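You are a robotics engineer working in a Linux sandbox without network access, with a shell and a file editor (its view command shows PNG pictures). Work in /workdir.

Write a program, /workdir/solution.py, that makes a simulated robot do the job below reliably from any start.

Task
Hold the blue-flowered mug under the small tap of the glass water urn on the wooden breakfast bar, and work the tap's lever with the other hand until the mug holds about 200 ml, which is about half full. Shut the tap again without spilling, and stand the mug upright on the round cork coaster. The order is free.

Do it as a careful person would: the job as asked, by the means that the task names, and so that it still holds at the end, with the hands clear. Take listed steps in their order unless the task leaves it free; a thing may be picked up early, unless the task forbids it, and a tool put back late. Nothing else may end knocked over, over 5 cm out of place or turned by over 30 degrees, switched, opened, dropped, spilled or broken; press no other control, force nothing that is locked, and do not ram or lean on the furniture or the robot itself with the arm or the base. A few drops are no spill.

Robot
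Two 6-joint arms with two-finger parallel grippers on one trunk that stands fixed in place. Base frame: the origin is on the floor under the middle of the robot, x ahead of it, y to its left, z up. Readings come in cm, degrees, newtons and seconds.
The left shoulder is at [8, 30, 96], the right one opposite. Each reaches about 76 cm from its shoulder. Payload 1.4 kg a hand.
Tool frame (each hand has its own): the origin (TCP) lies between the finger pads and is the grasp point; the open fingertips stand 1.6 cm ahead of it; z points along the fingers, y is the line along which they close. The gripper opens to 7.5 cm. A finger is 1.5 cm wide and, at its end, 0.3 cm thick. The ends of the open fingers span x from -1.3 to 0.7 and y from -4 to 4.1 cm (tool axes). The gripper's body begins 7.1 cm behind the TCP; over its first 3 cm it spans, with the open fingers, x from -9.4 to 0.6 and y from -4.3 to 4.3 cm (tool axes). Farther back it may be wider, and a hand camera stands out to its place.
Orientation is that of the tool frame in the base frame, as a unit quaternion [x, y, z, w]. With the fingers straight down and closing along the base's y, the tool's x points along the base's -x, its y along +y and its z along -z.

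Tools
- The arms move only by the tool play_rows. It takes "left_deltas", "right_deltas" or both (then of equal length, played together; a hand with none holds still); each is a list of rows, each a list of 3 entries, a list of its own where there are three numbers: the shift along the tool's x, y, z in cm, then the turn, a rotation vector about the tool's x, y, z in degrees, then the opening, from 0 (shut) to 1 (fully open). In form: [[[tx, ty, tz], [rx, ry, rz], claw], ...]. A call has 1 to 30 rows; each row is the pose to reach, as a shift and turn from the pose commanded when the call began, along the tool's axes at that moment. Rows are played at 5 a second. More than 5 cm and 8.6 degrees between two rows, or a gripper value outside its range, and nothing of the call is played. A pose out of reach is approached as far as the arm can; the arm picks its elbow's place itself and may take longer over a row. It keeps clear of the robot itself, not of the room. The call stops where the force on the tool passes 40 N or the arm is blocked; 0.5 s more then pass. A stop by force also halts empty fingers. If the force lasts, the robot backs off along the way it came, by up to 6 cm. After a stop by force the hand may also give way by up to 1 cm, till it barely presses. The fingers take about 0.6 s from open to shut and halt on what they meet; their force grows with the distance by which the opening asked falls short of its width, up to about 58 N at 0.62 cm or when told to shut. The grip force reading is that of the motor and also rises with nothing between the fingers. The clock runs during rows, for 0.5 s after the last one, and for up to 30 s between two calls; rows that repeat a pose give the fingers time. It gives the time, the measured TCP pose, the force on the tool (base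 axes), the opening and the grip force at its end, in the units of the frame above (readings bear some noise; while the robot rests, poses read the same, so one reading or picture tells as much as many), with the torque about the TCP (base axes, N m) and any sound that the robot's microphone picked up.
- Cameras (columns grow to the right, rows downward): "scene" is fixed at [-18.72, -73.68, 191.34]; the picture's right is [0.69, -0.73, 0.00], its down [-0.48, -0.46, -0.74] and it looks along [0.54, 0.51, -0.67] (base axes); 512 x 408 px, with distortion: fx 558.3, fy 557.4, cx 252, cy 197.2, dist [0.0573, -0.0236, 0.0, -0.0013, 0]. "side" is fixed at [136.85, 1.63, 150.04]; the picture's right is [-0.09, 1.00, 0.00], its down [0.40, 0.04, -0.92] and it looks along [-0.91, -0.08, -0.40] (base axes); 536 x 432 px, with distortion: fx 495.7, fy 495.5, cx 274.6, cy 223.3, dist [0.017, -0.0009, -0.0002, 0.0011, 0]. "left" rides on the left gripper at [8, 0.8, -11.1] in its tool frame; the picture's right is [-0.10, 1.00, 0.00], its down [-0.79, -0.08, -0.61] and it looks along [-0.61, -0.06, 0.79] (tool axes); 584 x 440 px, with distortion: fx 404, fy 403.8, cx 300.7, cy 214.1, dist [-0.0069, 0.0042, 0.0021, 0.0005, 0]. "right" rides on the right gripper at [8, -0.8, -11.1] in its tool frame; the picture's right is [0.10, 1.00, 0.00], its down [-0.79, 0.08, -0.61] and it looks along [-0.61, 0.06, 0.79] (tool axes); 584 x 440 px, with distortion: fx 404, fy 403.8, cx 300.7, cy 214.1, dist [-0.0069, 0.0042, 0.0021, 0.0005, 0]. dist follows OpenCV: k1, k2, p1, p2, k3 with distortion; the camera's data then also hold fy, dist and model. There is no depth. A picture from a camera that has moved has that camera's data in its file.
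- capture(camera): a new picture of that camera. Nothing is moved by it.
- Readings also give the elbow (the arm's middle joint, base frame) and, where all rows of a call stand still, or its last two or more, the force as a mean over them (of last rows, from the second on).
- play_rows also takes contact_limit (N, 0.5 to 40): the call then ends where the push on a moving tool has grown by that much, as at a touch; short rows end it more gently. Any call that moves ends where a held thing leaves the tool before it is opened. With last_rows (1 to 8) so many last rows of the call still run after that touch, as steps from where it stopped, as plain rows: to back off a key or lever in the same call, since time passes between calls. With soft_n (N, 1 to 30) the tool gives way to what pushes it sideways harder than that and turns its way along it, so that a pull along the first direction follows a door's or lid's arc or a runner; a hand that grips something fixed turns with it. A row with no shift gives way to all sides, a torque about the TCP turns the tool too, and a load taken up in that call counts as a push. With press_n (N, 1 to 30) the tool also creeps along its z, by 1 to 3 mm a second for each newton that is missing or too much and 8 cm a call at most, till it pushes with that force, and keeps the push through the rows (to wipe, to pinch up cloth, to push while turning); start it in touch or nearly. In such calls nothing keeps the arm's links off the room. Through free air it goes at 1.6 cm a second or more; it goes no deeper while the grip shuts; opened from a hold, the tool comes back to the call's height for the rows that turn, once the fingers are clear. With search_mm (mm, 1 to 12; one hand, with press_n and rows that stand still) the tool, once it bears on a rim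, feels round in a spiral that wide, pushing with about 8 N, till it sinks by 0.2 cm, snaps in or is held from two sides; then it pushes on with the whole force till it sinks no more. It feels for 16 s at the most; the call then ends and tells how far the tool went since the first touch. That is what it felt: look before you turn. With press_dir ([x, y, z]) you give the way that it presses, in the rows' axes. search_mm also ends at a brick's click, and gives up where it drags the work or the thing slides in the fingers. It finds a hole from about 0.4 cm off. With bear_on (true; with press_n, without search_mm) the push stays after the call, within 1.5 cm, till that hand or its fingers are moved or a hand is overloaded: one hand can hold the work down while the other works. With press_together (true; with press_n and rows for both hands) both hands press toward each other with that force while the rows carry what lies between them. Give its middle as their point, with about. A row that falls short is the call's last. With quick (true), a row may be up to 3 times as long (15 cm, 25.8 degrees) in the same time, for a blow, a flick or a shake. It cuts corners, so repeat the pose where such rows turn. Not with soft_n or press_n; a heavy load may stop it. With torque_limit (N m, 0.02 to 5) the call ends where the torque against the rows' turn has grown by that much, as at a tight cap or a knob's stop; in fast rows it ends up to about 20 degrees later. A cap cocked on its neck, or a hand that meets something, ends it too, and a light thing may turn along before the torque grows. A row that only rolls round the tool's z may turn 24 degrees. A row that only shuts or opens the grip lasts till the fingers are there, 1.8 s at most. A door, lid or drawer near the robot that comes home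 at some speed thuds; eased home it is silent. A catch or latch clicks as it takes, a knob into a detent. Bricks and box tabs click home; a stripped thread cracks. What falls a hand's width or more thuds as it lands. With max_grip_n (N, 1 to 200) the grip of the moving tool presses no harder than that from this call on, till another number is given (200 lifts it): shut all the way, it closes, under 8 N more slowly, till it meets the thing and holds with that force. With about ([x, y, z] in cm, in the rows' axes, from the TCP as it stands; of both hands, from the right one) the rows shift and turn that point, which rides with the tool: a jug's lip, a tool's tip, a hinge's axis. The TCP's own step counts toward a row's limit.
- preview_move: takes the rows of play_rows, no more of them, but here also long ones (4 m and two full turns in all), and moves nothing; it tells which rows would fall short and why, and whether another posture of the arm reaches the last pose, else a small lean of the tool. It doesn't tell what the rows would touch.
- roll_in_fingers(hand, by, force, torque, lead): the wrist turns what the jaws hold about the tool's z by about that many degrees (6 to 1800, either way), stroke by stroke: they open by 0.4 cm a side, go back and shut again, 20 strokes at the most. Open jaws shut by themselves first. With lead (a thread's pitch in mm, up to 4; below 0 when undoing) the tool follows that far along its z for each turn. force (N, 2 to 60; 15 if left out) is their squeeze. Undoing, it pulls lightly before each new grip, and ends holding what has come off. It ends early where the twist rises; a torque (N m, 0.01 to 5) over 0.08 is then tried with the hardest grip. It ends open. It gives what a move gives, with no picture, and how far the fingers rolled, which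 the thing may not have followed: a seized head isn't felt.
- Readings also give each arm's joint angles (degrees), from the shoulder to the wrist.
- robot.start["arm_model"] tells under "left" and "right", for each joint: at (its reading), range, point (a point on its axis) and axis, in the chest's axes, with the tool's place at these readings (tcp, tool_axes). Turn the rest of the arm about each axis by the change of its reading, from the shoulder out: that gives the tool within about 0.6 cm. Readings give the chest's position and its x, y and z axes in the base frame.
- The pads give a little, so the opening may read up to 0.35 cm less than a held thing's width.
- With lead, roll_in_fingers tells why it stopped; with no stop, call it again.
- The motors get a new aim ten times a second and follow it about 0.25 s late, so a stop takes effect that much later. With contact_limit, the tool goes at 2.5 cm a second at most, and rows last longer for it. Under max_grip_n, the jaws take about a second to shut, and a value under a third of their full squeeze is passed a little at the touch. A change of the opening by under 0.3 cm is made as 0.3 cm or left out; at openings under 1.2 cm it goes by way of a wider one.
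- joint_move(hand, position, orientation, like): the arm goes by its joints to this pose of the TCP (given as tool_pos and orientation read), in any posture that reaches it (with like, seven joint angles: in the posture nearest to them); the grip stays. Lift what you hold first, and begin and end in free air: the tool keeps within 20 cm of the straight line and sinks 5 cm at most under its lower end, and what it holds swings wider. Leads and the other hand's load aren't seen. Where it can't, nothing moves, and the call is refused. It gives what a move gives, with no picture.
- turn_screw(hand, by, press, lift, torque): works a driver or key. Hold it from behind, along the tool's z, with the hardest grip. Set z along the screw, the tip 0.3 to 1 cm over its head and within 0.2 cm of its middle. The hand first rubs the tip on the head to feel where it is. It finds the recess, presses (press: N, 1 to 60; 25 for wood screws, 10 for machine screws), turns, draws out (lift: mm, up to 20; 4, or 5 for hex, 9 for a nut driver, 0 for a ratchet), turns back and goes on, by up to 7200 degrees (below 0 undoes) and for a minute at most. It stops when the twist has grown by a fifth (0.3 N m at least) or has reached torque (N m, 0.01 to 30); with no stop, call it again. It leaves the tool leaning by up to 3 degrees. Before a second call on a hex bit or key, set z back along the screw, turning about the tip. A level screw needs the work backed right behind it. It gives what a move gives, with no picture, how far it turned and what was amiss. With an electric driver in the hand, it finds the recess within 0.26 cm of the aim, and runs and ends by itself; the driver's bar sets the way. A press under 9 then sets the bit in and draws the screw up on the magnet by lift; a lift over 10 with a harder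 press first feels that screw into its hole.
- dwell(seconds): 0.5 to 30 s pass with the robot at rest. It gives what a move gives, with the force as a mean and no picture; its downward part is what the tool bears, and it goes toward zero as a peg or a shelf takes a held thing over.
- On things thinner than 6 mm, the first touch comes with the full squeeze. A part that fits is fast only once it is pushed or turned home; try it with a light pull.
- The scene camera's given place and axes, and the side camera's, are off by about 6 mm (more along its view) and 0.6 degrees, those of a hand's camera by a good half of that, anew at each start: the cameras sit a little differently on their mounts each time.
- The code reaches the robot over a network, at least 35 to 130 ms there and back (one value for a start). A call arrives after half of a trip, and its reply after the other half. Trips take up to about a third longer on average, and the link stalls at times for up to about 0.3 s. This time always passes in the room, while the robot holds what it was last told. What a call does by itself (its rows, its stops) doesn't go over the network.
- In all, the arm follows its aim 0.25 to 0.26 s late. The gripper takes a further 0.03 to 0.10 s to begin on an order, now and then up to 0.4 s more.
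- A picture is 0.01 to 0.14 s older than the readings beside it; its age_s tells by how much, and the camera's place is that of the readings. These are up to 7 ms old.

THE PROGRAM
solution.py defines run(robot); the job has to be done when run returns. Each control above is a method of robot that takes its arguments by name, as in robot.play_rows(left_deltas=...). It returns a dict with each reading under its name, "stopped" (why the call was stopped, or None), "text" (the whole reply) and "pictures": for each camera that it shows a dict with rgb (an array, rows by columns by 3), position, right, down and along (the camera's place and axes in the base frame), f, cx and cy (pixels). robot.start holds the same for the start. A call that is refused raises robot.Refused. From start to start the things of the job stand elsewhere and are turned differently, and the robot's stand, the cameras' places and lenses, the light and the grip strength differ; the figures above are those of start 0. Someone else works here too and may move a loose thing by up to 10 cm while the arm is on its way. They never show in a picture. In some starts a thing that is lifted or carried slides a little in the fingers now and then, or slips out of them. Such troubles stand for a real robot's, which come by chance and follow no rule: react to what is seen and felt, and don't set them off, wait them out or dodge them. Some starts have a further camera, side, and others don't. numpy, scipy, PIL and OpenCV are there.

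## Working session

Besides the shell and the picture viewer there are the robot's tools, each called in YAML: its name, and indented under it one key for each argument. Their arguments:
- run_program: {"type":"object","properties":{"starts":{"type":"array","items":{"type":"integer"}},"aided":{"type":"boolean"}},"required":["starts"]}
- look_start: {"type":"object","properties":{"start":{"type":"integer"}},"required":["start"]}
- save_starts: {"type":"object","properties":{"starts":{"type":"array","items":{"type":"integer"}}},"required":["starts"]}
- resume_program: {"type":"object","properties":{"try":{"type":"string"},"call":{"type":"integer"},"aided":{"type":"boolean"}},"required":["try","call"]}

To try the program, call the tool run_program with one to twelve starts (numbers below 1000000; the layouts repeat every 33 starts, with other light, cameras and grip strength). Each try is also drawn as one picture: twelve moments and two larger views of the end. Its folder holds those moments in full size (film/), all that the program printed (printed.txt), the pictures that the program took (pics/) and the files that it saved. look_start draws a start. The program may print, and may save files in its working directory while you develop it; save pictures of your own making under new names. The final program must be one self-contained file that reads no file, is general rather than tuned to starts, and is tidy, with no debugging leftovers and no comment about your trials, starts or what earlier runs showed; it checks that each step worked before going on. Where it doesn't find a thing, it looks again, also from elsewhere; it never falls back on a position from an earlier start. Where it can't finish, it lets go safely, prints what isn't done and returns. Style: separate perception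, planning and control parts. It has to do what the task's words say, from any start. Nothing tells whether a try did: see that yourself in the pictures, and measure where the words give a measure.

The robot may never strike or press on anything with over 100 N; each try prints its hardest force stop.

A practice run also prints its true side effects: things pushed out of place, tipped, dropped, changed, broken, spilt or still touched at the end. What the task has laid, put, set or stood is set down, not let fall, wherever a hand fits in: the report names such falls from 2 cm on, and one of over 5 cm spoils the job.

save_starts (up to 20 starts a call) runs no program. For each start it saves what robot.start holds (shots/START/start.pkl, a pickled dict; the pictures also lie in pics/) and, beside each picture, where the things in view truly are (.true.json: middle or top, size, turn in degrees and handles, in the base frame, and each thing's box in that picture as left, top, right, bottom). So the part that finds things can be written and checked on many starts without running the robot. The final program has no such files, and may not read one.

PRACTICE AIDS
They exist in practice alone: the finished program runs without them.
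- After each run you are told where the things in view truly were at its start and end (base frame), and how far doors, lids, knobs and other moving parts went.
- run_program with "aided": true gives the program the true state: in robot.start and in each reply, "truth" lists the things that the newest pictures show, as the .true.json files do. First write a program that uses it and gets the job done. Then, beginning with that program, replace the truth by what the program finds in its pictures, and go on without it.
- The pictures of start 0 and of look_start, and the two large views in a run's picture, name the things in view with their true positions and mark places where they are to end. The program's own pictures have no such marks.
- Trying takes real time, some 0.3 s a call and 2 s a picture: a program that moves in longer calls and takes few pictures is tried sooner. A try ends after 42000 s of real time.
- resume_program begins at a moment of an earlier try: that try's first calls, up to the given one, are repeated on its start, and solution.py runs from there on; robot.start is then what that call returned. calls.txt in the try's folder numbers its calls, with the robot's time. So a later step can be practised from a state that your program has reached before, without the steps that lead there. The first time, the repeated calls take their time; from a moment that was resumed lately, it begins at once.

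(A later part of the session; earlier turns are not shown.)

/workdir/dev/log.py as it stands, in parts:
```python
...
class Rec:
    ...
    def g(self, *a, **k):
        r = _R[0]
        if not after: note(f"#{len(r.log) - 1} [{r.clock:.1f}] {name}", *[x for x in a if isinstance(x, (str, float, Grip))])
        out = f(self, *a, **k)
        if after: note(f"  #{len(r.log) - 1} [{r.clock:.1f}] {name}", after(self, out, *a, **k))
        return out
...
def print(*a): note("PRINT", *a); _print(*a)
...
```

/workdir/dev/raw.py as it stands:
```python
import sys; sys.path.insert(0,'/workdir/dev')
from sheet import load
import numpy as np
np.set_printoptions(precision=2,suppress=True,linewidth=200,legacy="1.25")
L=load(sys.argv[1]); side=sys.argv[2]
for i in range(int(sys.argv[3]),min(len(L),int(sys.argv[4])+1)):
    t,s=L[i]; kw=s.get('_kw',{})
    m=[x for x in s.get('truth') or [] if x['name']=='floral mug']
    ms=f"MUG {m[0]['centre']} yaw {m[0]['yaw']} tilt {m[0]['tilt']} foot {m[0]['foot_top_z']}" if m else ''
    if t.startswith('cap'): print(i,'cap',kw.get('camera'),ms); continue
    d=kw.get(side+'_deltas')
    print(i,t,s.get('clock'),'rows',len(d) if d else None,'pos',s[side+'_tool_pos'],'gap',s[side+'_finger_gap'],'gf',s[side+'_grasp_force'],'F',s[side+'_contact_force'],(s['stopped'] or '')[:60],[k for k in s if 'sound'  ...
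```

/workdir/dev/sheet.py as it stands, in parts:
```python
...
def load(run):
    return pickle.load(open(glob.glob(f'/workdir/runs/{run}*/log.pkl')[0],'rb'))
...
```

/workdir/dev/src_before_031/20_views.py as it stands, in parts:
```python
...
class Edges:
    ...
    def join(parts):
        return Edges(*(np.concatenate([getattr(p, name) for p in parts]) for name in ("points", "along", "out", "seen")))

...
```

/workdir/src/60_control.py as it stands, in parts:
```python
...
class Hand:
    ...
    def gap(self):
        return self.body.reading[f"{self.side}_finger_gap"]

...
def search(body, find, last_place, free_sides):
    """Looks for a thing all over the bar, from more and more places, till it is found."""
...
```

View /workdir/runs/031_start135/film.png

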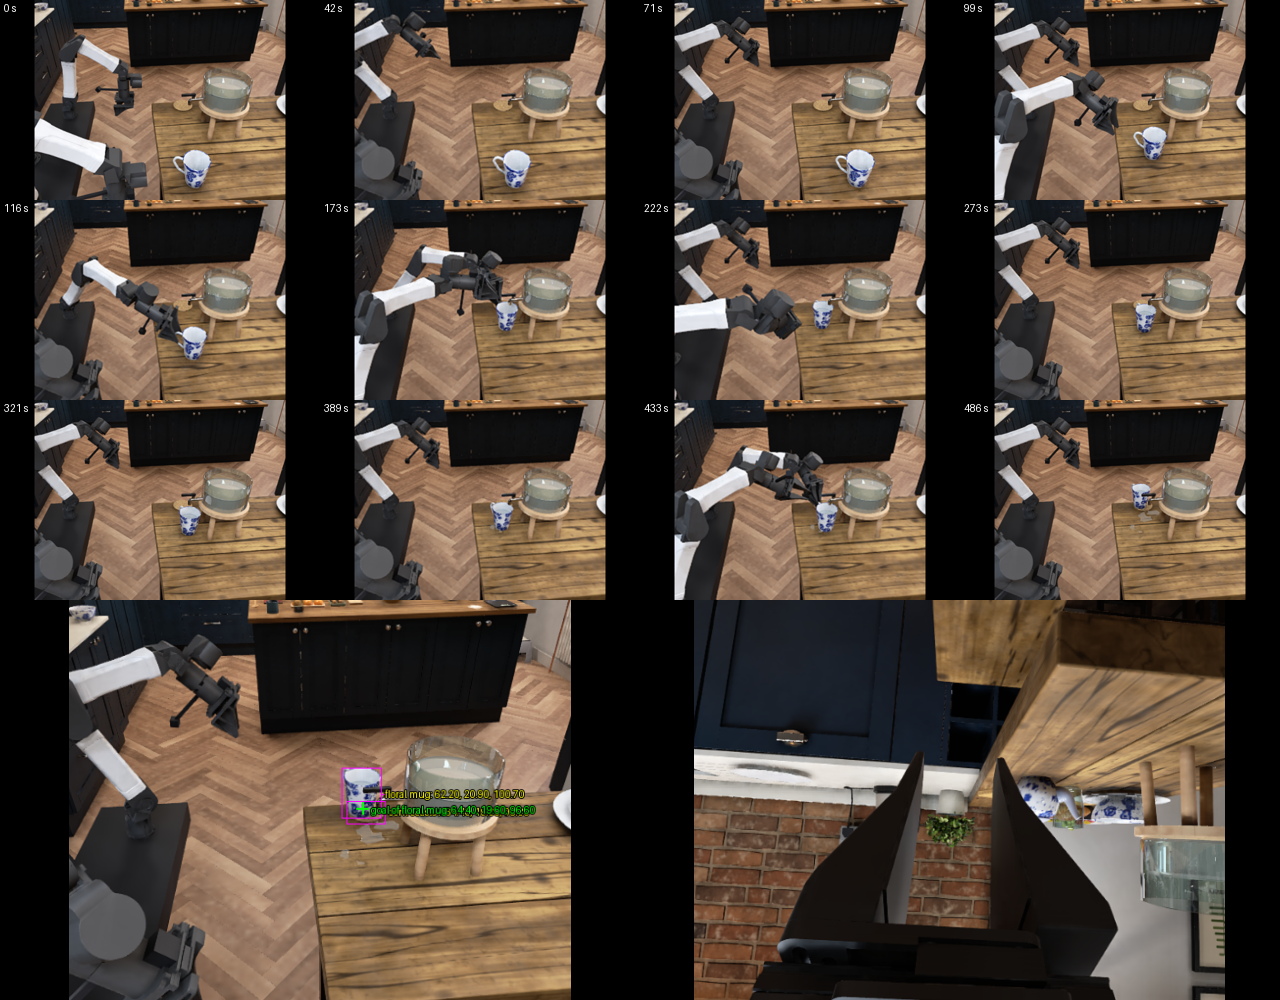

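```bash
cd /workdir; cat dev/sheet.py; python3 - <<'E'
import sys; sys.path.insert(0,'dev')
from sheet import load
L=load('031_start135')
print([(i,s['_kw']['camera']) for i,(t,s) in enumerate(L) if t.startswith('cap') and i>110])
E
```

```text
import sys,pickle,cv2,numpy as np,glob
def load(run):
    return pickle.load(open(glob.glob(f'/workdir/runs/{run}*/log.pkl')[0],'rb'))
def sheet(ims,out,cols=3,w=584,h=440):
    ims=[cv2.resize(i,(w,h),interpolation=cv2.INTER_AREA) for i in ims]
    while len(ims)%cols: ims.append(np.zeros((h,w,3),np.uint8))
    cv2.imwrite(out,np.vstack([np.hstack(ims[i:i+cols]) for i in range(0,len(ims),cols)]))
if __name__=='__main__':
    L=load(sys.argv[1]); want=[int(a) for a in sys.argv[2:]]; ims=[]
    for i,(tag,s) in enumerate(L):
        if tag.startswith('cap') and (not want or i in want):
            for c,p in s['pictures'].items():
                im=p['rgb'][:,:,::-1].copy(); cv2.putText(im,f'{i} {c} {tag[4:]}',(5,20),0,.6,(0,255,255),2); ims.append(im)
    sheet(ims,'/workdir/dev/c.png',cols=3 if len(ims)>4 else 2)
[(113, 'left'), (121, 'left'), (124, 'right'), (126, 'scene'), (127, 'side'), (129, 'left'), (130, 'scene'), (131, 'side'), (134, 'left'), (137, 'left'), (142, 'left'), (149, 'left'), (152, 'right'), (154, 'scene'), (155, 'side'), (157, 'left'), (158, 'scene'), (159, 'side'), (161, 'left'), (168, 'left'), (170, 'left'), (172, 'left'), (179, 'left'), (182, 'right'), (184, 'scene'), (185, 'side'), (187, 'left'), (188, 'scene'), (189, 'side'), (191, 'left'), (194, 'left'), (196, 'left'), (198, 'left'), (205, 'left'), (208, 'right'), (210, 'scene'), (211, 'side'), (213, 'left'), (214, 'scene'), (215, 'side'), (217, 'left'), (221, 'left'), (224, 'left'), (231, 'left'), (234, 'right'), (236, 'scene'), (237, 'side'), (239, 'left'),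 (240, 'scene'), (241, 'side'), (243, 'left'), (247, 'left'), (250, 'left'), (252, 'left'), (255, 'left'), (257, 'right'), (260, 'right'), (263, 'left'), (265, 'left'), (267, 'left'), (274, 'left'), (277, 'right'), (279, 'scene'), (280, 'side'), (282, 'left')]
```

```bash
cd /workdir; python3 dev/sheet.py 031_start135 124 152 182 208 234 260 277 265 267
```

```text
(no output)
```

View /workdir/dev/c.png

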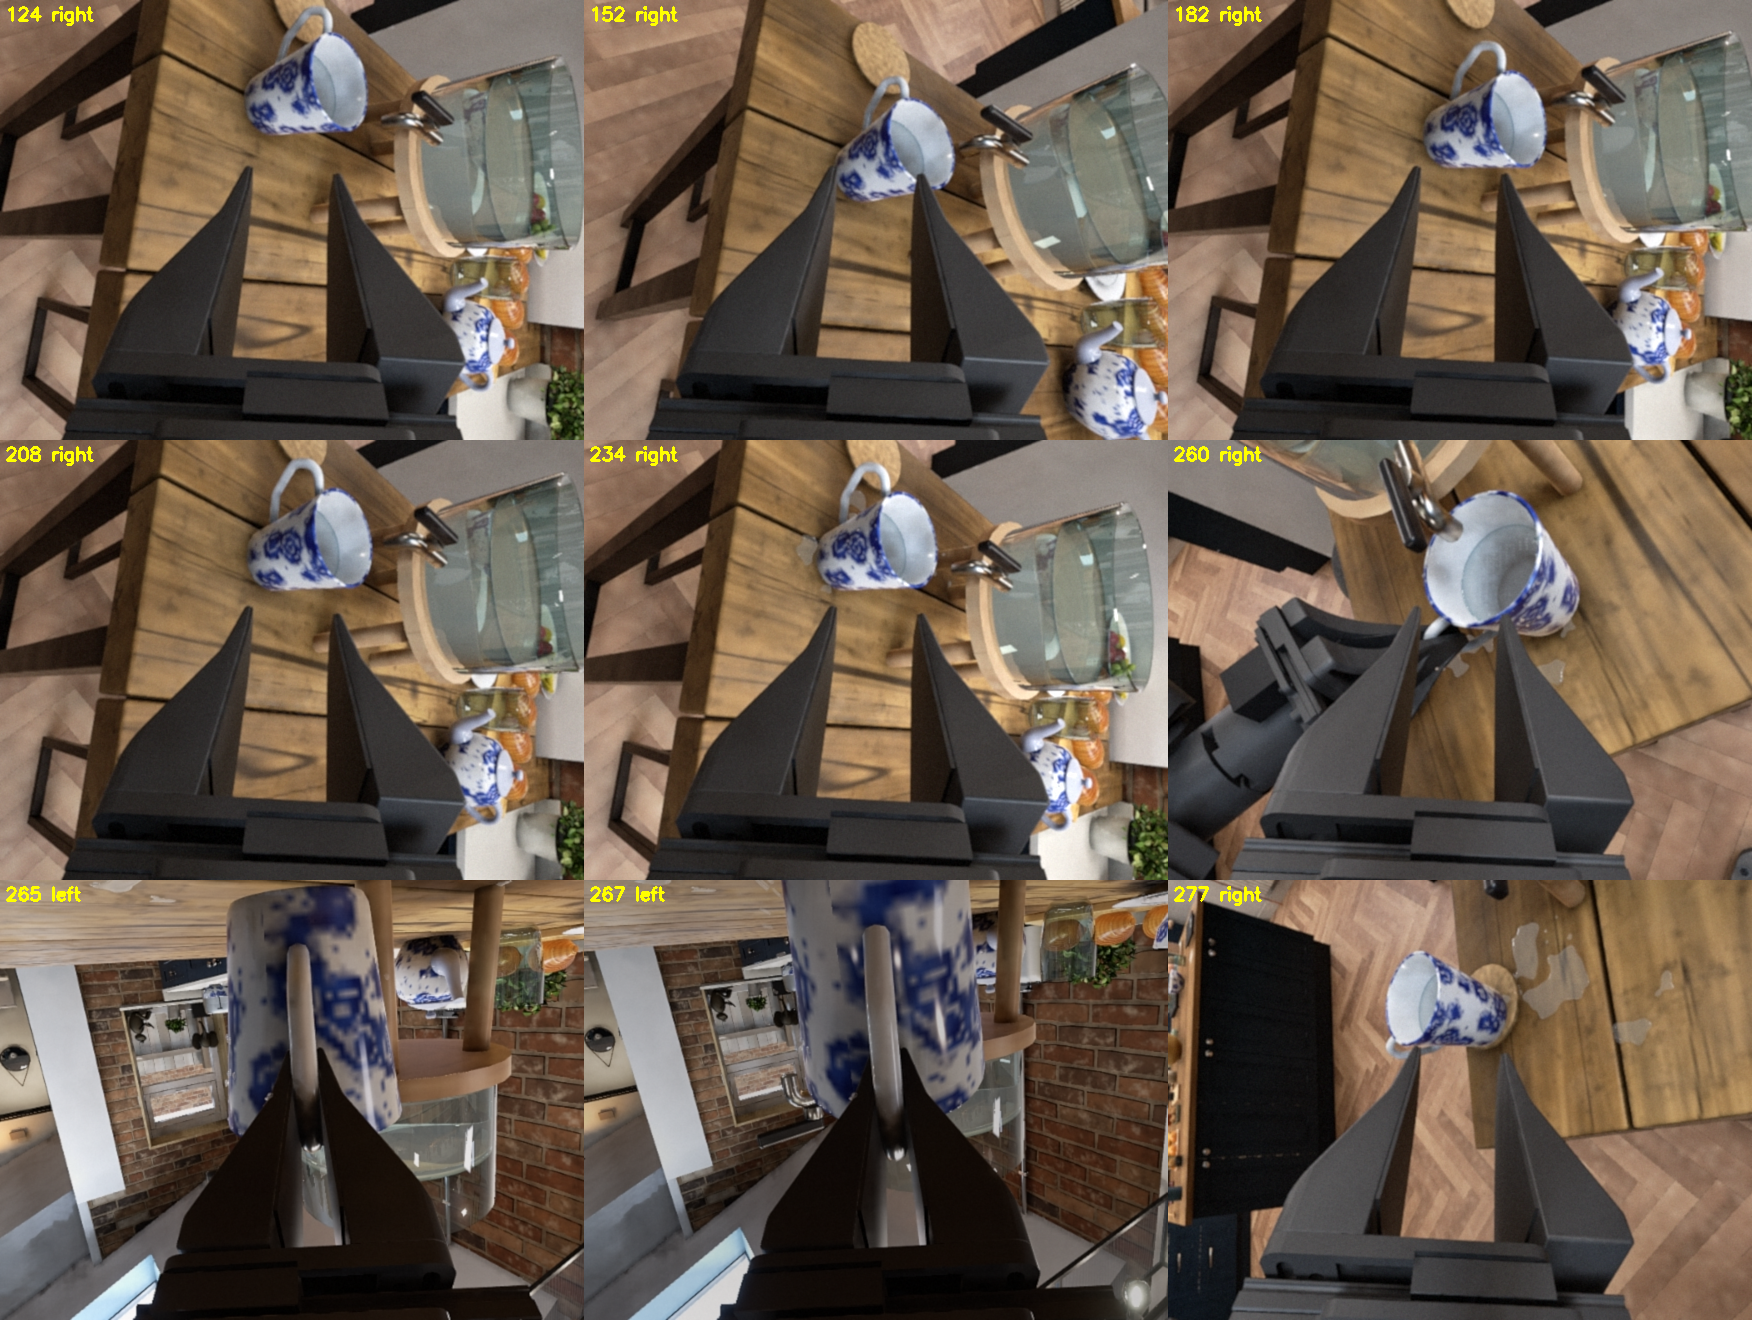

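```bash
cd /workdir; python3 dev/raw.py 031_start135 left 217 229; python3 dev/raw.py 031_start135 left 136 146;  python3 dev/raw.py 031_start135 left 166 177; python3 dev/raw.py 031_start135 left 192 202; python3 dev/raw.py 031_start135 left 245 272; cat dev/t53.py
```

```text
217 cap left MUG [61.0, 3.8, 100.0] yaw 123.0 tilt 0 foot [95.0, 105.0]
218 play_rows 372.5 rows 6 pos [57.63, 7.81, 102.87] gap 4.48 gf 0.0 F [-4.6, 1.3, -1.3]  [] MUG [61.0, 3.8, 100.0] yaw 123.0 tilt 0 foot [95.0, 105.0]
219 play_rows 373.4 rows 2 pos [57.76, 8.08, 103.05] gap 4.48 gf 0.1 F [-5.0, -0.3, -1.4]  [] MUG [61.0, 3.8, 100.0] yaw 123.0 tilt 0 foot [95.0, 105.0]
220 play_rows 374.8 rows 2 pos [57.78, 8.14, 103.09] gap 0.77 gf 49.9 F [-2.6, -0.6, 0.5]  [] MUG [61.0, 3.8, 100.0] yaw 123.0 tilt 0 foot [95.0, 105.1]
221 cap left MUG [61.0, 3.8, 100.0] yaw 123.0 tilt 0 foot [95.0, 105.1]
222 play_rows 376.9 rows 7 pos [57.84, 8.19, 104.41] gap 0.77 gf 49.9 F [-1.4, 0.1, -7.2]  [] MUG [60.9, 3.8, 101.0] yaw 123.0 tilt 0 foot [95.9, 106.1]
223 play_rows 377.9 rows 2 pos [57.92, 7.83, 105.1] gap 0.77 gf 50.4 F [7.3, -0.1, -2.1]  [] MUG [61.2, 3.8, 101.8] yaw 123.0 tilt 2 foot [96.5, 107.0]
224 cap left MUG [61.2, 3.8, 101.8] yaw 123.0 tilt 2 foot [96.5, 107.1]
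225 play_rows 380.1 rows 8 pos [59.79, 6.32, 109.28] gap 0.0 gf 38.9 F [1.3, -0.2, 0.2] stopped in row 6 (left hand): the held thing left the tool;  [] MUG [60.0, 5.8, 100.0] yaw 122.0 tilt 0 foot [95.0, 105.0]
226 play_rows 381.5 rows 2 pos [59.79, 6.32, 109.27] gap 4.42 gf 0.1 F [2.3, 0.0, 2.0]  [] MUG [60.0, 5.8, 100.0] yaw 122.0 tilt 0 foot [95.0, 105.0]
227 play_rows 384.2 rows 11 pos [56.35, 14.78, 111.22] gap 4.42 gf 0.1 F [6.4, -0.1, 2.3]  [] MUG [60.0, 5.8, 100.0] yaw 122.0 tilt 0 foot [95.0, 105.0]
228 play_rows 387.7 rows 14 pos [32.26, 41.05, 110.59] gap 4.42 gf 0.1 F [2.1, 1.3, 3.3]  [] MUG [60.0, 5.8, 100.0] yaw 122.0 tilt 0 foot [95.0, 105.0]
229 play_rows 388.7 rows None pos [32.26, 41.05, 110.59] gap 4.42 gf 0.1 F [2.5, 0.9, 2.8]  [] MUG [60.0, 5.8, 100.0] yaw 122.0 tilt 0 foot [95.0, 105.0]
136 play_rows 237.7 rows 2 pos [59.17, 11.97, 102.91] gap 0.77 gf 49.8 F [6.7, 2.1, 3.9]  [] MUG [60.9, 7.0, 100.0] yaw 104.0 tilt 0 foot [95.0, 105.1]
137 cap left MUG [60.9, 7.0, 100.0] yaw 104.0 tilt 0 foot [95.0, 105.1]
138 play_rows 239.8 rows 7 pos [59.04, 11.97, 104.76] gap 0.77 gf 50.1 F [-10.3, -0.8, -9.2]  [] MUG [60.7, 7.1, 101.7] yaw 104.0 tilt 0 foot [96.6, 106.7]
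139 play_rows 240.8 rows 2 pos [58.89, 11.73, 104.34] gap 0.77 gf 50.2 F [9.0, 1.5, -2.3]  [] MUG [60.5, 6.7, 101.2] yaw 103.0 tilt 1 foot [96.0, 106.3]
140 play_rows 241.9 rows 2 pos [59.12, 11.72, 105.43] gap 0.77 gf 50.2 F [-10.8, -1.1, -9.8]  [] MUG [60.8, 6.7, 102.4] yaw 103.0 tilt 2 foot [97.1, 107.7]
141 play_rows 242.8 rows 2 pos [58.95, 11.74, 105.08] gap 0.77 gf 50.5 F [-6.3, -0.3, -5.7]  [] MUG [60.6, 6.8, 102.1] yaw 103.0 tilt 1 foot [96.9, 107.3]
142 cap left MUG [60.6, 6.8, 102.1] yaw 103.0 tilt 1 foot [96.9, 107.3]
143 play_rows 246.0 rows 10 pos [60.3, 6.19, 108.92] gap 0.0 gf 38.0 F [-1.7, -0.1, -0.7] stopped in row 10 (left hand): the held thing left the tool; [] MUG [61.4, 4.6, 100.0] yaw 107.0 tilt 0 foot [95.0, 105.0]
144 play_rows 247.2 rows 2 pos [60.3, 6.21, 108.93] gap 4.42 gf 0.0 F [-2.9, 0.8, -2.0]  [] MUG [61.4, 4.6, 100.0] yaw 107.0 tilt 0 foot [95.0, 105.0]
145 play_rows 250.0 rows 11 pos [57.29, 14.69, 110.99] gap 4.42 gf 0.1 F [7.7, 0.4, 2.5]  [] MUG [61.4, 4.6, 100.0] yaw 107.0 tilt 0 foot [95.0, 105.0]
146 play_rows 253.4 rows 14 pos [32.25, 40.92, 110.64] gap 4.42 gf 0.2 F [2.7, 0.6, 2.3]  [] MUG [61.4, 4.6, 100.0] yaw 107.0 tilt 0 foot [95.0, 105.0]
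166 play_rows 286.0 rows 2 pos [59.46, 9.43, 102.52] gap 4.42 gf 0.0 F [-3.6, 0.1, 2.0]  [] MUG [61.4, 4.6, 100.0] yaw 107.0 tilt 0 foot [95.0, 105.0]
167 play_rows 287.4 rows 2 pos [59.42, 9.48, 102.47] gap 0.77 gf 50.0 F [-4.9, 0.1, 0.5]  [] MUG [61.4, 4.6, 100.0] yaw 108.0 tilt 0 foot [95.0, 105.0]
168 cap left MUG [61.4, 4.6, 100.0] yaw 108.0 tilt 0 foot [95.0, 105.0]
169 play_rows 289.5 rows 7 pos [59.51, 9.31, 104.65] gap 0.8 gf 49.6 F [-10.0, -0.4, -7.4]  [] MUG [61.3, 4.6, 100.9] yaw 106.0 tilt 12 foot [94.7, 107.2]
170 cap left MUG [61.3, 4.6, 100.9] yaw 106.0 tilt 12 foot [94.7, 107.2]
171 play_rows 292.2 rows 10 pos [59.62, 6.7, 104.14] gap 0.8 gf 50.1 F [7.4, 0.0, -3.6]  [] MUG [62.3, 1.9, 100.8] yaw 111.0 tilt 5 foot [95.2, 106.3]
172 cap left MUG [62.3, 1.9, 100.8] yaw 111.0 tilt 5 foot [95.2, 106.3]
173 play_rows 294.3 rows 7 pos [59.75, 6.67, 103.98] gap 0.8 gf 49.9 F [2.4, 0.4, -0.3]  [] MUG [62.5, 1.8, 100.8] yaw 111.0 tilt 5 foot [95.2, 106.4]
174 play_rows 296.1 rows 6 pos [59.87, 6.69, 103.71] gap 0.8 gf 49.9 F [0.9, 0.5, 6.9]  [] MUG [62.7, 1.9, 100.8] yaw 112.0 tilt 5 foot [95.2, 106.4]
175 play_rows 297.3 rows 2 pos [59.88, 6.69, 103.72] gap 4.38 gf 0.1 F [3.4, 0.6, 6.0]  [] MUG [62.6, 2.4, 100.0] yaw 112.0 tilt 0 foot [95.0, 105.0]
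176 play_rows 300.1 rows 11 pos [56.56, 15.27, 105.68] gap 4.38 gf 0.1 F [4.8, -0.9, -0.1]  [] MUG [62.6, 2.4, 100.0] yaw 112.0 tilt 0 foot [95.0, 105.0]
177 play_rows 303.5 rows 14 pos [32.25, 40.89, 110.73] gap 4.38 gf 0.0 F [2.0, 1.6, 2.7]  [] MUG [62.6, 2.4, 100.0] yaw 112.0 tilt 0 foot [95.0, 105.0]
192 play_rows 329.7 rows 6 pos [60.11, 6.92, 102.95] gap 4.38 gf 0.1 F [-6.5, 1.2, -1.4]  [] MUG [62.6, 2.4, 100.0] yaw 112.0 tilt 0 foot [95.0, 105.0]
193 play_rows 330.9 rows 2 pos [60.32, 6.9, 103.14] gap 0.74 gf 50.2 F [-3.7, 1.3, -0.1]  [] MUG [62.7, 2.4, 100.0] yaw 111.0 tilt 0 foot [95.0, 105.1]
194 cap left MUG [62.7, 2.4, 100.0] yaw 111.0 tilt 0 foot [95.0, 105.1]
195 play_rows 333.0 rows 7 pos [60.31, 6.74, 104.38] gap 0.74 gf 49.8 F [-7.0, 2.1, -6.5]  [] MUG [62.4, 2.7, 100.6] yaw 112.0 tilt 7 foot [94.8, 106.3]
196 cap left MUG [62.4, 2.7, 100.6] yaw 112.0 tilt 7 foot [94.8, 106.3]
197 play_rows 334.9 rows 6 pos [60.27, 6.41, 105.64] gap 0.74 gf 50.1 F [9.0, -2.0, -2.2]  [] MUG [62.0, 3.0, 101.2] yaw 110.0 tilt 18 foot [94.4, 108.1]
198 cap left MUG [62.0, 3.0, 101.2] yaw 110.0 tilt 18 foot [94.4, 108.1]
199 play_rows 337.0 rows 7 pos [60.22, 6.34, 105.55] gap 0.74 gf 50.0 F [5.7, -2.6, -0.5]  [] MUG [62.0, 3.0, 101.3] yaw 109.0 tilt 18 foot [94.3, 108.2]
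200 play_rows 338.8 rows 6 pos [60.21, 6.63, 105.08] gap 0.74 gf 49.9 F [0.9, 1.2, 3.3]  [] MUG [62.0, 3.2, 101.2] yaw 109.0 tilt 16 foot [94.5, 107.8]
201 play_rows 340.1 rows 2 pos [59.95, 6.92, 104.3] gap 4.48 gf 0.6 F [7.9, 0.7, 3.9]  [] MUG [61.1, 3.7, 100.5] yaw 123.0 tilt 6 foot [94.8, 106.2]
202 play_rows 343.1 rows 12 pos [57.09, 15.49, 106.33] gap 4.48 gf 0.0 F [5.9, -0.4, 1.5]  [] MUG [61.0, 3.8, 100.0] yaw 123.0 tilt 0 foot [95.0, 105.0]
245 play_rows 415.4 rows 2 pos [57.04, 10.28, 102.79] gap 4.42 gf 0.0 F [-4.6, -0.2, -0.6]  [] MUG [60.0, 5.8, 100.0] yaw 122.0 tilt 0 foot [95.0, 105.0]
246 play_rows 416.7 rows 2 pos [57.15, 10.26, 102.96] gap 0.74 gf 50.2 F [-4.6, 0.2, 0.4]  [] MUG [60.1, 5.8, 100.0] yaw 120.0 tilt 0 foot [95.0, 105.1]
247 cap left MUG [60.1, 5.8, 100.0] yaw 120.0 tilt 0 foot [95.0, 105.1]
248 play_rows 418.8 rows 7 pos [57.15, 10.24, 104.11] gap 0.74 gf 49.2 F [-4.3, 0.8, -7.8]  [] MUG [60.0, 5.9, 100.9] yaw 120.0 tilt 1 foot [95.8, 106.0]
249 play_rows 419.8 rows 2 pos [57.07, 9.73, 105.07] gap 0.74 gf 50.2 F [0.3, 0.2, -7.4]  [] MUG [60.0, 5.6, 101.8] yaw 119.0 tilt 2 foot [96.7, 107.0]
250 cap left MUG [60.0, 5.6, 101.8] yaw 119.0 tilt 2 foot [96.7, 107.0]
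251 play_rows 422.5 rows 10 pos [59.93, 6.47, 105.53] gap 0.74 gf 49.7 F [-7.0, 0.9, -6.4]  [] MUG [62.2, 1.9, 102.5] yaw 110.0 tilt 2 foot [97.2, 107.7]
252 cap left MUG [62.2, 1.9, 102.5] yaw 110.0 tilt 2 foot [97.2, 107.7]
253 play_rows 423.6 rows 2 pos [59.93, 6.46, 105.63] gap 0.74 gf 50.0 F [1.3, 0.3, -3.4]  [] MUG [62.2, 1.9, 102.5] yaw 110.0 tilt 2 foot [97.2, 107.7]
254 play_rows 424.6 rows 2 pos [60.03, 6.7, 105.07] gap 0.74 gf 50.1 F [-1.0, 0.7, -2.7]  [] MUG [62.2, 1.9, 102.0] yaw 110.0 tilt 1 foot [96.9, 107.2]
255 cap left MUG [62.2, 1.9, 102.0] yaw 110.0 tilt 1 foot [96.9, 107.2]
256 play_rows 430.2 rows None pos [60.01, 6.7, 105.01] gap 0.74 gf 49.4 F [-1.2, 0.9, -3.0]  [] MUG [62.2, 2.0, 101.9] yaw 110.0 tilt 1 foot [96.8, 107.1]
257 cap right MUG [62.2, 2.0, 101.9] yaw 110.0 tilt 1 foot [96.8, 107.1]
258 play_rows 431.7 rows 4 pos [59.44, 8.0, 104.44] gap 0.74 gf 50.4 F [2.2, -1.1, -3.8]  [] MUG [61.6, 3.2, 101.2] yaw 111.0 tilt 0 foot [96.1, 106.3]
259 play_rows 432.7 rows 2 pos [59.25, 7.59, 104.83] gap 0.74 gf 49.6 F [-0.7, 0.2, -5.9]  [] MUG [61.5, 3.0, 101.6] yaw 110.0 tilt 1 foot [96.5, 106.7]
260 cap right MUG [61.5, 3.0, 101.6] yaw 110.0 tilt 1 foot [96.5, 106.7]
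261 play_rows 438.3 rows None pos [59.22, 7.6, 104.9] gap 0.74 gf 50.0 F [5.1, -0.4, -3.8]  [] MUG [61.5, 3.0, 101.7] yaw 110.0 tilt 1 foot [96.6, 106.8]
262 play_rows 441.7 rows 10 pos [58.59, 11.11, 105.0] gap 0.74 gf 49.9 F [9.0, -1.3, -1.4]  [] MUG [61.8, 6.9, 101.8] yaw 125.0 tilt 1 foot [96.6, 106.9]
263 cap left MUG [61.8, 6.9, 101.8] yaw 125.0 tilt 1 foot [96.7, 106.9]
264 play_rows 444.4 rows 10 pos [58.78, 16.34, 105.76] gap 0.74 gf 49.7 F [0.1, -0.7, -5.9]  [] MUG [61.9, 12.3, 102.4] yaw 125.0 tilt 2 foot [97.1, 107.7]
265 cap left MUG [61.9, 12.3, 102.4] yaw 125.0 tilt 2 foot [97.1, 107.7]
266 play_rows 447.1 rows 10 pos [59.87, 21.45, 106.45] gap 0.74 gf 49.9 F [-12.5, -4.1, -8.4]  [] MUG [62.0, 18.8, 102.2] yaw 125.0 tilt 23 foot [95.0, 109.4]
267 cap left MUG [62.0, 18.8, 102.2] yaw 125.0 tilt 23 foot [95.0, 109.4]
268 play_rows 449.2 rows 7 pos [60.16, 21.24, 106.21] gap 0.74 gf 50.1 F [5.0, 1.4, 2.0]  [] MUG [62.5, 18.7, 102.1] yaw 124.0 tilt 21 foot [95.0, 109.2]
269 play_rows 451.1 rows 6 pos [60.11, 21.46, 105.85] gap 0.74 gf 50.1 F [-5.7, 0.0, 2.0]  [] MUG [62.4, 18.7, 102.1] yaw 124.0 tilt 20 foot [95.0, 109.1]
270 play_rows 452.3 rows 2 pos [59.93, 21.92, 104.37] gap 4.45 gf 0.1 F [-1.2, 0.5, 2.4]  [] MUG [62.8, 19.9, 101.5] yaw 111.0 tilt 11 foot [95.3, 107.8]
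271 play_rows 455.1 rows 11 pos [54.82, 29.2, 107.0] gap 4.42 gf 0.0 F [3.2, -0.7, -1.4]  [] MUG [62.2, 20.9, 100.7] yaw 117.0 tilt 0 foot [95.7, 105.7]
272 play_rows 457.9 rows 11 pos [32.35, 40.92, 110.81] gap 4.42 gf 0.1 F [1.7, 0.9, 1.7]  [] MUG [62.2, 20.9, 100.7] yaw 117.0 tilt 0 foot [95.7, 105.7]
import glob,re,os
for f in sorted(glob.glob('/workdir/runs/0[12]*/out.txt')):
    name=f.split('/')[-2]
    if name[:3] not in ('014','023','024','025','026','029'): continue
    t=open(f).read()
    out=[]
    pos=[m.start() for m in re.finditer(r'pick_up ',t)]+[len(t)]
    for a,b in zip(pos,pos[1:]):
        seg=t[a:b]; g=re.search(r"side='(\w)\w*', pitch=(\d+), flank=(-?\d)",seg); gap=re.search(r'fingers \w+ 0.0 gap ([\d.]+)',seg)
        if not gap: continue
        full='pour' in t[:a]
        rest=seg[gap.end():]; n=len(re.findall('check_hold',rest.split('PRINT')[0])); pr=re.search(r'PRINT Could.*as (.*)',rest)
        tilts=[int(x) for x in re.findall(r'tilt (\d+)(?: lever|\n)',rest.split('set_down')[0])]
        out.append(f"{g[1]}{g[2]}{'H' if g[3]=='0' else 'R'}{'F' if full else ''} {gap[1]} ok{n} t{max(tilts+[0])}"+(' !'+pr[1][:22] if pr else ''))
    print(name,' | '.join(out))
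```

```bash
cd /workdir; cat src/50_planning.py
```

```text
# =====================================================================
# Planning: room, free moves and places to look from
# =====================================================================

OPENING = 4.4
RESTS = {side: frame((31.5, y, 110.0), hand_axes(0, 45)) for side, y in zip(SIDES, (41.0, -41.0))}


def other(side):
    return SIDES[1 - SIDES.index(side)]


def from_box(points, low, high):
    beyond = np.maximum(np.subtract(low, points), points - high)
    return np.linalg.norm(np.maximum(beyond, 0), axis=-1) + np.minimum(beyond.max(-1), 0)


def from_drum(points, radius, height):
    return from_box(np.stack([np.hypot(points[..., 0], points[..., 1]), points[..., 2]], -1), (-radius, 0), (radius, height))


def from_balls(centres, radii):
    """An obstacle made of balls."""
    return lambda points: (cdist(points.reshape(-1, 3), centres) - radii).min(1).reshape(points.shape[:-1])


@dataclass
class Scene:
    """Where things were last seen. The methods are obstacles: they tell how far points are from a thing."""
    bar: Bar
    urn: np.ndarray
    coaster: np.ndarray
    mug: np.ndarray

    def from_furniture(self, points):
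        slab = from_box(carry(inverse(self.bar.pose), points), (-200, -BAR_WIDTH / 2, -100), (0, BAR_WIDTH / 2, 0.3))
        return np.minimum(slab, from_drum(carry(inverse(self.urn), points) - URN_AXIS, STAND_RADIUS, GLASS_TOP))

    def from_tap(self, points):
        local = carry(inverse(self.urn), points)
        return np.minimum(from_box(local, (-3, -0.8, SPOUT[2]), (2.2, 0.8, LEVER_HEIGHT)),
                          from_box(local, (-1, -0.5, LEVER_HEIGHT - 0.5), (LEVER_LENGTH, 0.5, LEVER_HEIGHT + 0.5)))

    def from_mug(self, points):
        local = carry(inverse(self.mug), points)
        return np.minimum(from_drum(local, MUG_RIM, MUG_HEIGHT), from_box(local, (0, -0.6, 2.0), (8.2, 0.6, 9.5)))


def clearance(arm, q, obstacles, gap=OPENING):
    centres, radii = arm.balls(q, gap)
    return np.min([(obstacle(centres) - radii).min(-1) for obstacle in obstacles], 0)


def strain(slack, room):
    """0 for an arm at ease; it rises towards joint limits and obstacles, and is infinite too near them."""
    value = sum(np.maximum(0, lack) ** 2 for lack in ((14 - slack) / 6, (7 - slack) / 1.5, (3.5 - room) / 1.5))
    return np.where((slack > 2) & (room > 0.5), value, np.inf)


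def strain_at(arm, poses, obstacles, gap=OPENING, less_slack=0.0, less_room=0.0):
    """The strain of an arm at tool poses, where it may do with less slack and less room than usual."""
    q = arm.joints(poses)
    slack, room = arm.slack(q) + less_slack, np.zeros(q.shape[:-1])
    if (slack > 2).any():
        room[slack > 2] = clearance(arm, q[slack > 2], obstacles, gap) + less_room
    return strain(slack, room)


def travel(a, b):
    return np.linalg.norm((a - b) * (1, 1, 0.7, 0.4, 0.4, 0.3), axis=-1)


def way_back(previous, node):
    """The nodes of a shortest path, from its source to the node."""
    nodes = [node]
    while previous[nodes[-1]] >= 0:
        nodes.append(previous[nodes[-1]])
    return nodes[::-1]


def plan_route(arm, start, goal, rest, obstacles, gap):
    """Joint angles at the corners of a way for the empty hand, drawing back or rising where it has to."""
    dodges = ((5, 0), (12, 0), (0, 6), (6, 6), (13, 8), (5, 16))
    poses = [start, goal, rest] + [shifted(drawn_back(end, back), up * UP) for end in (start, goal) for back, up in dodges]
    q = arm.joints(np.array(poses))
    a, b = np.triu_indices(len(q), 1)
    steps = q[a, None] + (q[b] - q[a])[:, None] * np.linspace(0, 1, 30)[:, None]
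    room, slack = clearance(arm, steps, obstacles, gap), arm.slack(steps)
    tightest = min(1.0, room[0, 0] - 0.3, room[0, -1] - 0.3)
    free = (room.min(1) > tightest) & (slack.min(1) > min(1.0, slack[0, 0] - 0.5, slack[0, -1] - 0.5))
    cost = 4 + travel(q[a], q[b]) * (1 + (np.maximum(0, 4 - room) ** 2).mean(1))
    graph = sparse.csr_matrix((cost[free], (a[free], b[free])), shape=(len(q), len(q)))
    far, previous = dijkstra(graph, directed=False, indices=0, return_predecessors=True)
    if np.isinf(far[1]):
        raise NoWay("there is no free way for the hand")
    return q[way_back(previous, 1)]


def plan_vantages(arm, camera, near, target, obstacles, screens, distance, elevation):
    """Tool poses from which the camera sees the target past the screens and the fingers, each from its own bearing, best first."""
    azimuths, rises, spans = np.meshgrid(np.arange(0, 360, 15.0), elevation + np.arange(-14, 8, 7.0),
                                         distance * np.array([0.9, 1.05, 1.25, 1.5]), indexing="ij")
    facing = turn(2, azimuths + 90) @ turn(0, -90 - rises)
    eyes = target - spans[..., None] * facing[..., 2]
    cameras = frame(eyes[..., None, :], facing[..., None, :, :] @ turn(2, np.arange(0, 360, 15.0)) @ turn(0, -13.0))
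    poses = cameras @ inverse(camera)
    sights = target + (eyes - target)[..., None, :] * np.linspace(0.1, 1, 19)[:, None]
    hidden = np.maximum(0, 3.5 - np.min([screen(sights).min(-1) for screen in screens], 0))
    cost = np.where(hidden < 3, hidden ** 2, np.inf) + ((rises - elevation) / 6) ** 2 + (4 * (spans / distance - 1)) ** 2
    cost = cost[..., None] + strain_at(arm, poses, obstacles) + travel(arm.joints(poses), near) / 25
    cost, poses = cost.reshape(len(cost), -1), poses.reshape(len(cost), -1, 4, 4)
    return [poses[k, cost[k].argmin()] for k in np.argsort(cost.min(1)) if np.isfinite(cost[k].min())]


# =====================================================================
# Planning: grips, the station at the tap, and the mug's way
# =====================================================================

LIFT = 1.6
FILL_SPOT = np.array([2.8, 0.0, LIFT])
YAWS = np.arange(0, 360, 15.0)
PINCH_HEIGHTS = {50: 7.6, 62: 8.8, 74: 9.65}  # by the hand's pitch: as deep as the finger fits into the mug
HOVER, STAND_OFF = 3.2, 9.0  # how far short of a grasp the hand stops to look


@dataclass(frozen=True)
class Grip:
    """A hold on the mug: by the handle (flank 0), or by the wall at the rim to the hand's left (1) or right (-1)."""
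    side: str
    pitch: float
    flank: int = 0
    heading: float = 180.0  # the hand's, counted from the handle's bearing

    def tool(self):
        """The tool's pose in the mug's frame."""
        if self.flank == 0:
            return frame((6.3, 0.0, 6.8), hand_axes(180, self.pitch))
        place = (1.0, 3.5 * self.flank, PINCH_HEIGHTS[self.pitch])
        return frame(axes=turn(2, self.heading)) @ frame(place, turn(0, -5.0 * self.flank) @ hand_axes(0, self.pitch))

    def short_of(self, grasp, cm):
        """A pose some way behind the grasp, with the fingertips clear of the rim."""
        rise = MUG_HEIGHT + 2.4 - PINCH_HEIGHTS[self.pitch] if self.flank else 0.25 * cm
        return shifted(grasp, rise * UP - cm * unit(grasp[..., :3, 2] * (1, 1, 0)))

    def fits(self):
        """Whether the handle is where this grip needs it."""
        return self.heading == 180 if self.flank == 0 else abs(wrap(self.heading + 100 * self.flank)) > 50

    def risk(self):
        return abs(self.pitch - 55) / 10 if self.flank == 0 else 1.5 + (self.pitch - 50) / 5


HANDLE_GRIPS = [Grip(side, pitch) for side in SIDES for pitch in (45, 55, 65)]
RIM_GRIPS = [Grip(side, pitch, flank, 0.0) for side in SIDES for pitch in PINCH_HEIGHTS for flank in (1, -1)]


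@dataclass
class Station:
    """How the one hand holds the mug under the tap and the other turns the lever."""
    grip: Grip
    yaw: float  # the handle's bearing in the urn's frame
    pitch: float
    angle: float

    def mug(self, urn):
        return urn @ frame(FILL_SPOT, turn(2, self.yaw))

    def lever(self, urn, angle):
        """The tool's pose on the lever when that stands open by the angle."""
        return urn @ frame(axes=turn(2, angle)) @ frame((3.3, 0.0, LEVER_HEIGHT + 0.25), hand_axes(180, self.pitch))


def plan_station(arms, scene):
    """The easiest station; the hand nearer the coaster is preferred for the mug."""
    best = (np.inf, None)
    yaws = np.arange(-120, 121, 5.0)
    for grip, pitch, angle in itertools.product(HANDLE_GRIPS, (60, 70, 80, 90), (35, 27, 20)):
        holder, worker = arms[grip.side], arms[other(grip.side)]
        station = Station(grip, yaws, pitch, angle)
        turning = station.lever(scene.urn, np.linspace(-3, angle, 5))
        turning = np.concatenate([turning, drawn_back(turning[:1], 5.0)])
        cost = strain_at(worker, turning, [scene.from_furniture], 3.0).max()
        if np.isfinite(cost):
            centres, radii = worker.balls(worker.joints(turning), 2.0)
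            swept = from_balls(centres.reshape(-1, 3), np.tile(radii, len(turning)))
            cost = cost + strain_at(holder, station.mug(scene.urn) @ grip.tool(), [scene.from_furniture, scene.from_tap, swept], 1.0)
            cost += grip.risk() + abs(pitch - 80) / 10 + (35 - angle) / 8
            cost += 5 * (np.linalg.norm(holder.base - scene.coaster) > np.linalg.norm(worker.base - scene.coaster))
            if cost.min() < best[0]:
                best = (cost.min(), replace(station, yaw=yaws[cost.argmin()]))
    if best[1] is None:
        raise Trouble("the hands cannot both reach the tap")
    note("   station", best)
    return best[1]


class Roadmap:
    """The ways in which the mug can be carried over the bar, set down and taken again by either hand.

    Its nodes are (grip, the hand's heading from the handle, place, the mug's yaw) for a held mug, then (place, yaw)
    for a standing one. Place 0 and yaw 0 are the mug's present ones, and place 1 is the goal.
    """

    def __init__(self, arms, scene, goal, full):
        self.scene = scene
        self.grips = HANDLE_GRIPS + RIM_GRIPS
        places = carry(scene.urn, grid(FILL_SPOT[0] + 3.5 * np.arange(-8, 6), 3.5 * np.arange(-10, 11))).reshape(-1, 3)
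        places = places[(scene.bar.inset(places) > 1.0) & (scene.from_furniture(places + 6 * UP) > MUG_RIM + 1)
                        & (np.linalg.norm(places - scene.coaster, axis=1) > COASTER_RADIUS + MUG_FOOT)]
        self.places = np.vstack([scene.mug[:3, 3], goal, places])
        self.places[:, 2] = scene.urn[2, 3]
        self.yaws = bearing(scene.mug[:3, 0]) + YAWS
        carrying, changing = np.moveaxis(np.array([self.costs(arms, grip, full) for grip in self.grips]), 1, 0)
        self.held = np.arange(carrying.size, dtype=np.int32).reshape(carrying.shape)
        self.standing = carrying.size + self.held[0, 0]
        spans = cdist(self.places, self.places)
        off_coaster = np.linalg.norm(self.places - scene.coaster, axis=1)
        reach = np.where(off_coaster < COASTER_RADIUS + MUG_FOOT, 12.0, 5.2)
        reach[0] = max(reach[0], spans[0, 2:].min() + 2.5)
        a, b = np.nonzero(np.triu(spans < np.maximum(reach, reach[:, None])))
        edges = [(self.held, np.broadcast_to(self.standing, self.held.shape), changing)]
        for step in (-1, 0, 1):
            length = np.hypot(spans[a, b], 2.5 * step)[:, None].astype(np.float32) + 0.01
            cost = length * (carrying[:, :, a] + np.roll(carrying, step, -1)[:, :, b]) / 2
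            edges.append((self.held[:, :, a], np.roll(self.held, step, -1)[:, :, b], cost))
        first, second, cost = (np.concatenate([edge[k][np.isfinite(edge[2])] for edge in edges]) for k in range(3))
        self.graph = sparse.csr_matrix((cost, (first, second)), shape=(self.standing.max() + 1,) * 2)

    def costs(self, arms, grip, full):
        """What a centimetre of carrying costs with the grip, and what taking or leaving the mug does."""
        scene, arm, idle = self.scene, arms[grip.side], arms[other(grip.side)]
        obstacles = [scene.from_furniture, scene.from_tap, from_balls(*idle.balls(idle.joints(RESTS[other(grip.side)]), OPENING))]
        grasps = frame(self.places[:, None], turn(2, self.yaws)) @ grip.tool()
        inset = scene.bar.inset(self.places)
        carrying = 1 + strain_at(arm, shifted(grasps, LIFT * UP), obstacles, 1.0) + np.maximum(0, 5 - inset)[:, None] ** 2 / 2
        if grip.flank:
            carrying += 3 * (scene.from_furniture(self.places + 9 * UP) < 7.5)[:, None]
        approach = np.array([grasps, grip.short_of(grasps, HOVER), grip.short_of(grasps, STAND_OFF)])
        changing = np.array([strain_at(arm, poses, obstacles) for poses in approach]).max(0)
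        last_resort = 20 + strain_at(arm, approach[:, 0], obstacles, less_slack=np.array([[4], [4], [20]]), less_room=1.0)
        changing[0] = np.minimum(changing[0], last_resort.max(0))
        changing = 40 + 15 * (changing + grip.risk() + 10 * (full and grip.flank != 0))
        changing[2:] += 15 * np.maximum(0, 7 - inset[2:, None])
        changing[2:][(inset[2:] < 4.5) | (np.linalg.norm(self.places[2:] - scene.coaster, axis=1) < 9.5)] = np.inf
        carrying[0] = np.minimum(carrying[0], 20)
        costs = np.full((2, len(YAWS)) + carrying.shape, np.inf, np.float32)
        for k, heading in enumerate(YAWS):
            if replace(grip, heading=heading).fits():
                costs[:, k] = np.roll([carrying, changing], -k if grip.flank else 0, -1)
        return costs

    def nodes(self, grip):
        """The nodes of a mug held with the grip, by place and yaw."""
        kind = self.grips.index(replace(grip, heading=0.0) if grip.flank else grip)
        return self.held[kind, list(YAWS).index(grip.heading)]

    def first_leg(self, grip, goals):
        """From the present grip (None for a standing mug) towards the cheapest of the goal nodes.

        Returns the grip for the first leg, the mug's poses along it, and whether it ends at the goal.
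        """
        source = self.standing[0, 0] if grip is None else self.nodes(grip)[0, 0]
        far, previous = dijkstra(self.graph, directed=False, indices=source, return_predecessors=True)
        goals = np.ravel(goals)
        if np.isinf(far[goals].min()):
            raise NoWay("the hands have no way to bring the mug there")
        way = way_back(previous, goals[far[goals].argmin()])
        legs = [list(nodes) for held, nodes in itertools.groupby(way, lambda node: node < self.held.size) if held]
        kinds, headings, places, yaws = np.unravel_index(legs[0], self.held.shape)
        note("   legs", round(far[goals].min()), [(lambda k, h, p, y: (self.grips[k[0]].side[0], self.grips[k[0]].pitch, self.grips[k[0]].flank, int(YAWS[h[0]]), self.places[p[-1], :2].round().tolist(), round(wrap(self.yaws[y[-1]]))))(*np.unravel_index(leg, self.held.shape)) for leg in legs])
        poses = frame(self.places[places], turn(2, self.yaws[yaws]))
        return replace(self.grips[kinds[0]], heading=YAWS[headings[0]]), list(poses), len(legs) == 1
```

```bash
cd /workdir; cat > dev/t60.py <<'E'
import glob,re,os,sys,pickle
sys.path.insert(0,'/workdir/dev')
import numpy as np
for f in sorted(glob.glob('/workdir/runs/0[23]*/out.txt')):
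    name=f.split('/')[-2]
    if name[:3] < '023': continue
    t=open(f).read()
    if 'END' not in t or 'calibrate' not in t: continue
    try: L=pickle.load(open(f.replace('out.txt','log.pkl'),'rb'))
    except Exception: continue
    gf={s:max([x.get(s+'_grasp_force',0) or 0 for _,x in L]) for s in ('left','right')}
    del L
    out=[]
    pos=[m.start() for m in re.finditer(r'pick_up ',t)]+[len(t)]
    for a,b in zip(pos,pos[1:]):
        seg=t[a:b]; g=re.search(r"side='(\w)\w*', pitch=(\d+), flank=(-?\d)",seg); gap=re.search(r'fingers \w+ 0.0 gap ([\d.]+)',seg)
        if not gap: continue
        full='pour' in t[:a]
        rest=seg[gap.end():].split('set_down')[0]
        ev=[]
        for m in re.finditer(r'\] (pour) |in hand \[[^\]]*\] \[\s*(\S+)\s+(\S+)\s+([^\]\s]+)\s*\]|(has slipped)|(STOP.*left the tool)',rest):
            if m[1]: ev.append('P')
            elif m[3]: ev.append(f"{np.hypot(float(m[2]),float(m[3])):.0f}")
            elif m[5]: ev.append('SLIP')
            else: ev.append('DROP')
        out.append(f"{g[1]}{g[2]}{'H' if g[3]=='0' else 'R'}{'F' if full else ''} "+','.join(ev))
    print(name,f"{gf['left']:.0f}/{gf['right']:.0f}",' | '.join(out))
E
python3 dev/t60.py
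```

```text
025_start15 45/59 r50R 3,3,3
025_start20 50/50 r55H 0,0,1 | l65H 1,1,1,1,P,1,1,P,2,10,10,10,9
025_start21 58/58 r62R SLIP | r62R 3,3,3,SLIP | r65H 0,SLIP | r65H 0,0,0,P,0,0,P,0,1,1,2 | l55HF SLIP | l55HF 2,3,3,3
025_start22 51/50 l65H  | r55H 0,0,0 | l65H 0,DROP | l65H SLIP | l65H 1,0,0,0,P,1,9,P,10,12,13,SLIP
026_start24 56/56 r55H 0,0 | l65H 0,0,0,0,P,1,1,P,1,1,1,2,2,2,2,2
026_start25 52/52 r50R 7,7,7 | r55H 0,1,1,1 | l55H 0,1,1,1,P,2,8,P,9,10,10,11,11,11,11
026_start26 58/58 r50R 3,4,4,4 | l65H 0,3,3,P,3,3,P,3,3,3,4,4,4,4
026_start28 60/60 r55H 1,1 | l65H 0,0,0,1,P,0,0,P,0,0,0,0,0,0,0,0
026_start32 52/51 r55H 0,0,0 | l65H 1,1,1,1,P,1,1,P,1,3,6,6,6,7,7,8,10
026_start48 60/60 r50R 4,4 | r55H 1,1 | l65H 0,0,0,0,P,0,0,P,0,2,2,3,3,4,4
029_start101 60/60 r55H 0,0,0 | l65H 0,0,0,0,P,1,1,P,1,1,1,1,1,1,1
029_start107 53/53 r50R 5,SLIP | r50R 7,8,8,8 | r65H 1,1,1,1,P,2,12,P,13,SLIP | r65HF 1,0,0,0,0,1 | l65HF 1,1,1,4,4,4
029_start109 40/51 r74R 1,2,6
029_start111 55/54 r50R SLIP | r50R 1,1,1 | r50R 2,2,2,2,2 | l65H 1,1,1,8,P,9,SLIP | l65HF 0,0,0,P,0,0,0,0,0,0,0
029_start115 54/54 r50R 2,2,2 | r50R 1,2 | l55H 0,0,0,0,0,P,0,1,P,1,1,0,1,1,1,1
029_start117 61/61 r50R 0,1,1,1 | l55H 1,1,1 | r65H 0,0,0,0,P,0,0,P,0,0,P,0,0,0,0,0,0 | l55HF 0,0,0,1,1,1
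029_start118 51/51 r50R 2,2,SLIP | r50R 2,SLIP | r50R 4,5 | r65H 1,3,3,P,3,3,P,3,3,3,3,3,3 | l55HF SLIP | l55HF SLIP | l55HF 0,0,2,2,2
029_start126 41/59 r50R 2,3
029_start99 59/59 r50R 2,2,2,2 | r50R 2,2 | l65H 0,0,0,P,0,0,P,1,4,5,5,5,5,5,5,5
031_start109 52/52 r74R 1,1,5 | l50R 2,2,1 | r65H 0,SLIP | r65H 0,0,1,P,0,1,P,1,1,P,0,1,3,3 | l55HF 10,11,12,13,13,SLIP
031_start126 60/59 r50R 4,4 | r65H 0,1,1,1,1,P,2,2,P,2,10,11,12,13,SLIP | l55HF 1,2,2,2,2,2,2
031_start133 51/50 r50R 2,2,2 | l65H  | l65H 1,1,1,1,P,1,1,P,1,1,1,1,1,1
031_start135 50/51 r55H 1,1,1 | l65H 1,0,3,3,P,3,3,P,3,SLIP | l65HF 0,DROP | l65HF 14,SLIP | l65HF 7,SLIP | l65HF 0,DROP | l65HF 0,0,0,1,3,SLIP
031_start136 52/52 r55H 0,0,0 | l65H 1,1,1,1,P,1,5,P,6,12,13,14,14,14
031_start137 52/52 r62R 1,2,2 | l55H 0,0,1,1,1,P,2,7,P,7,14,SLIP | l55HF 11,SLIP | l55HF 1,1,1,1,1
031_start138 59/58 r55H SLIP | r55H 0,0,2 | l65H 1,0,0,P,0,1,P,1,1,2,2,2,1,1,3,4
031_start139 52/52 r55H 1,1,1 | l65H 0,0,0,P,0,0,P,0,0,0,1,1,1,1
031_start141 60/60 r50R 2,2 | r50R 3,4,4 | r55H 1,1 | l65H 1,1,1,1,P,1,5,P,6,8,P,9,10,10,10,10,10,10
031_start143 60/59 r50R 2,2,2 | r55H SLIP | r55H 1,1,11 | l65H 1,1,1,P,1,0,P,0,0,1,1,1,1,1,1
```

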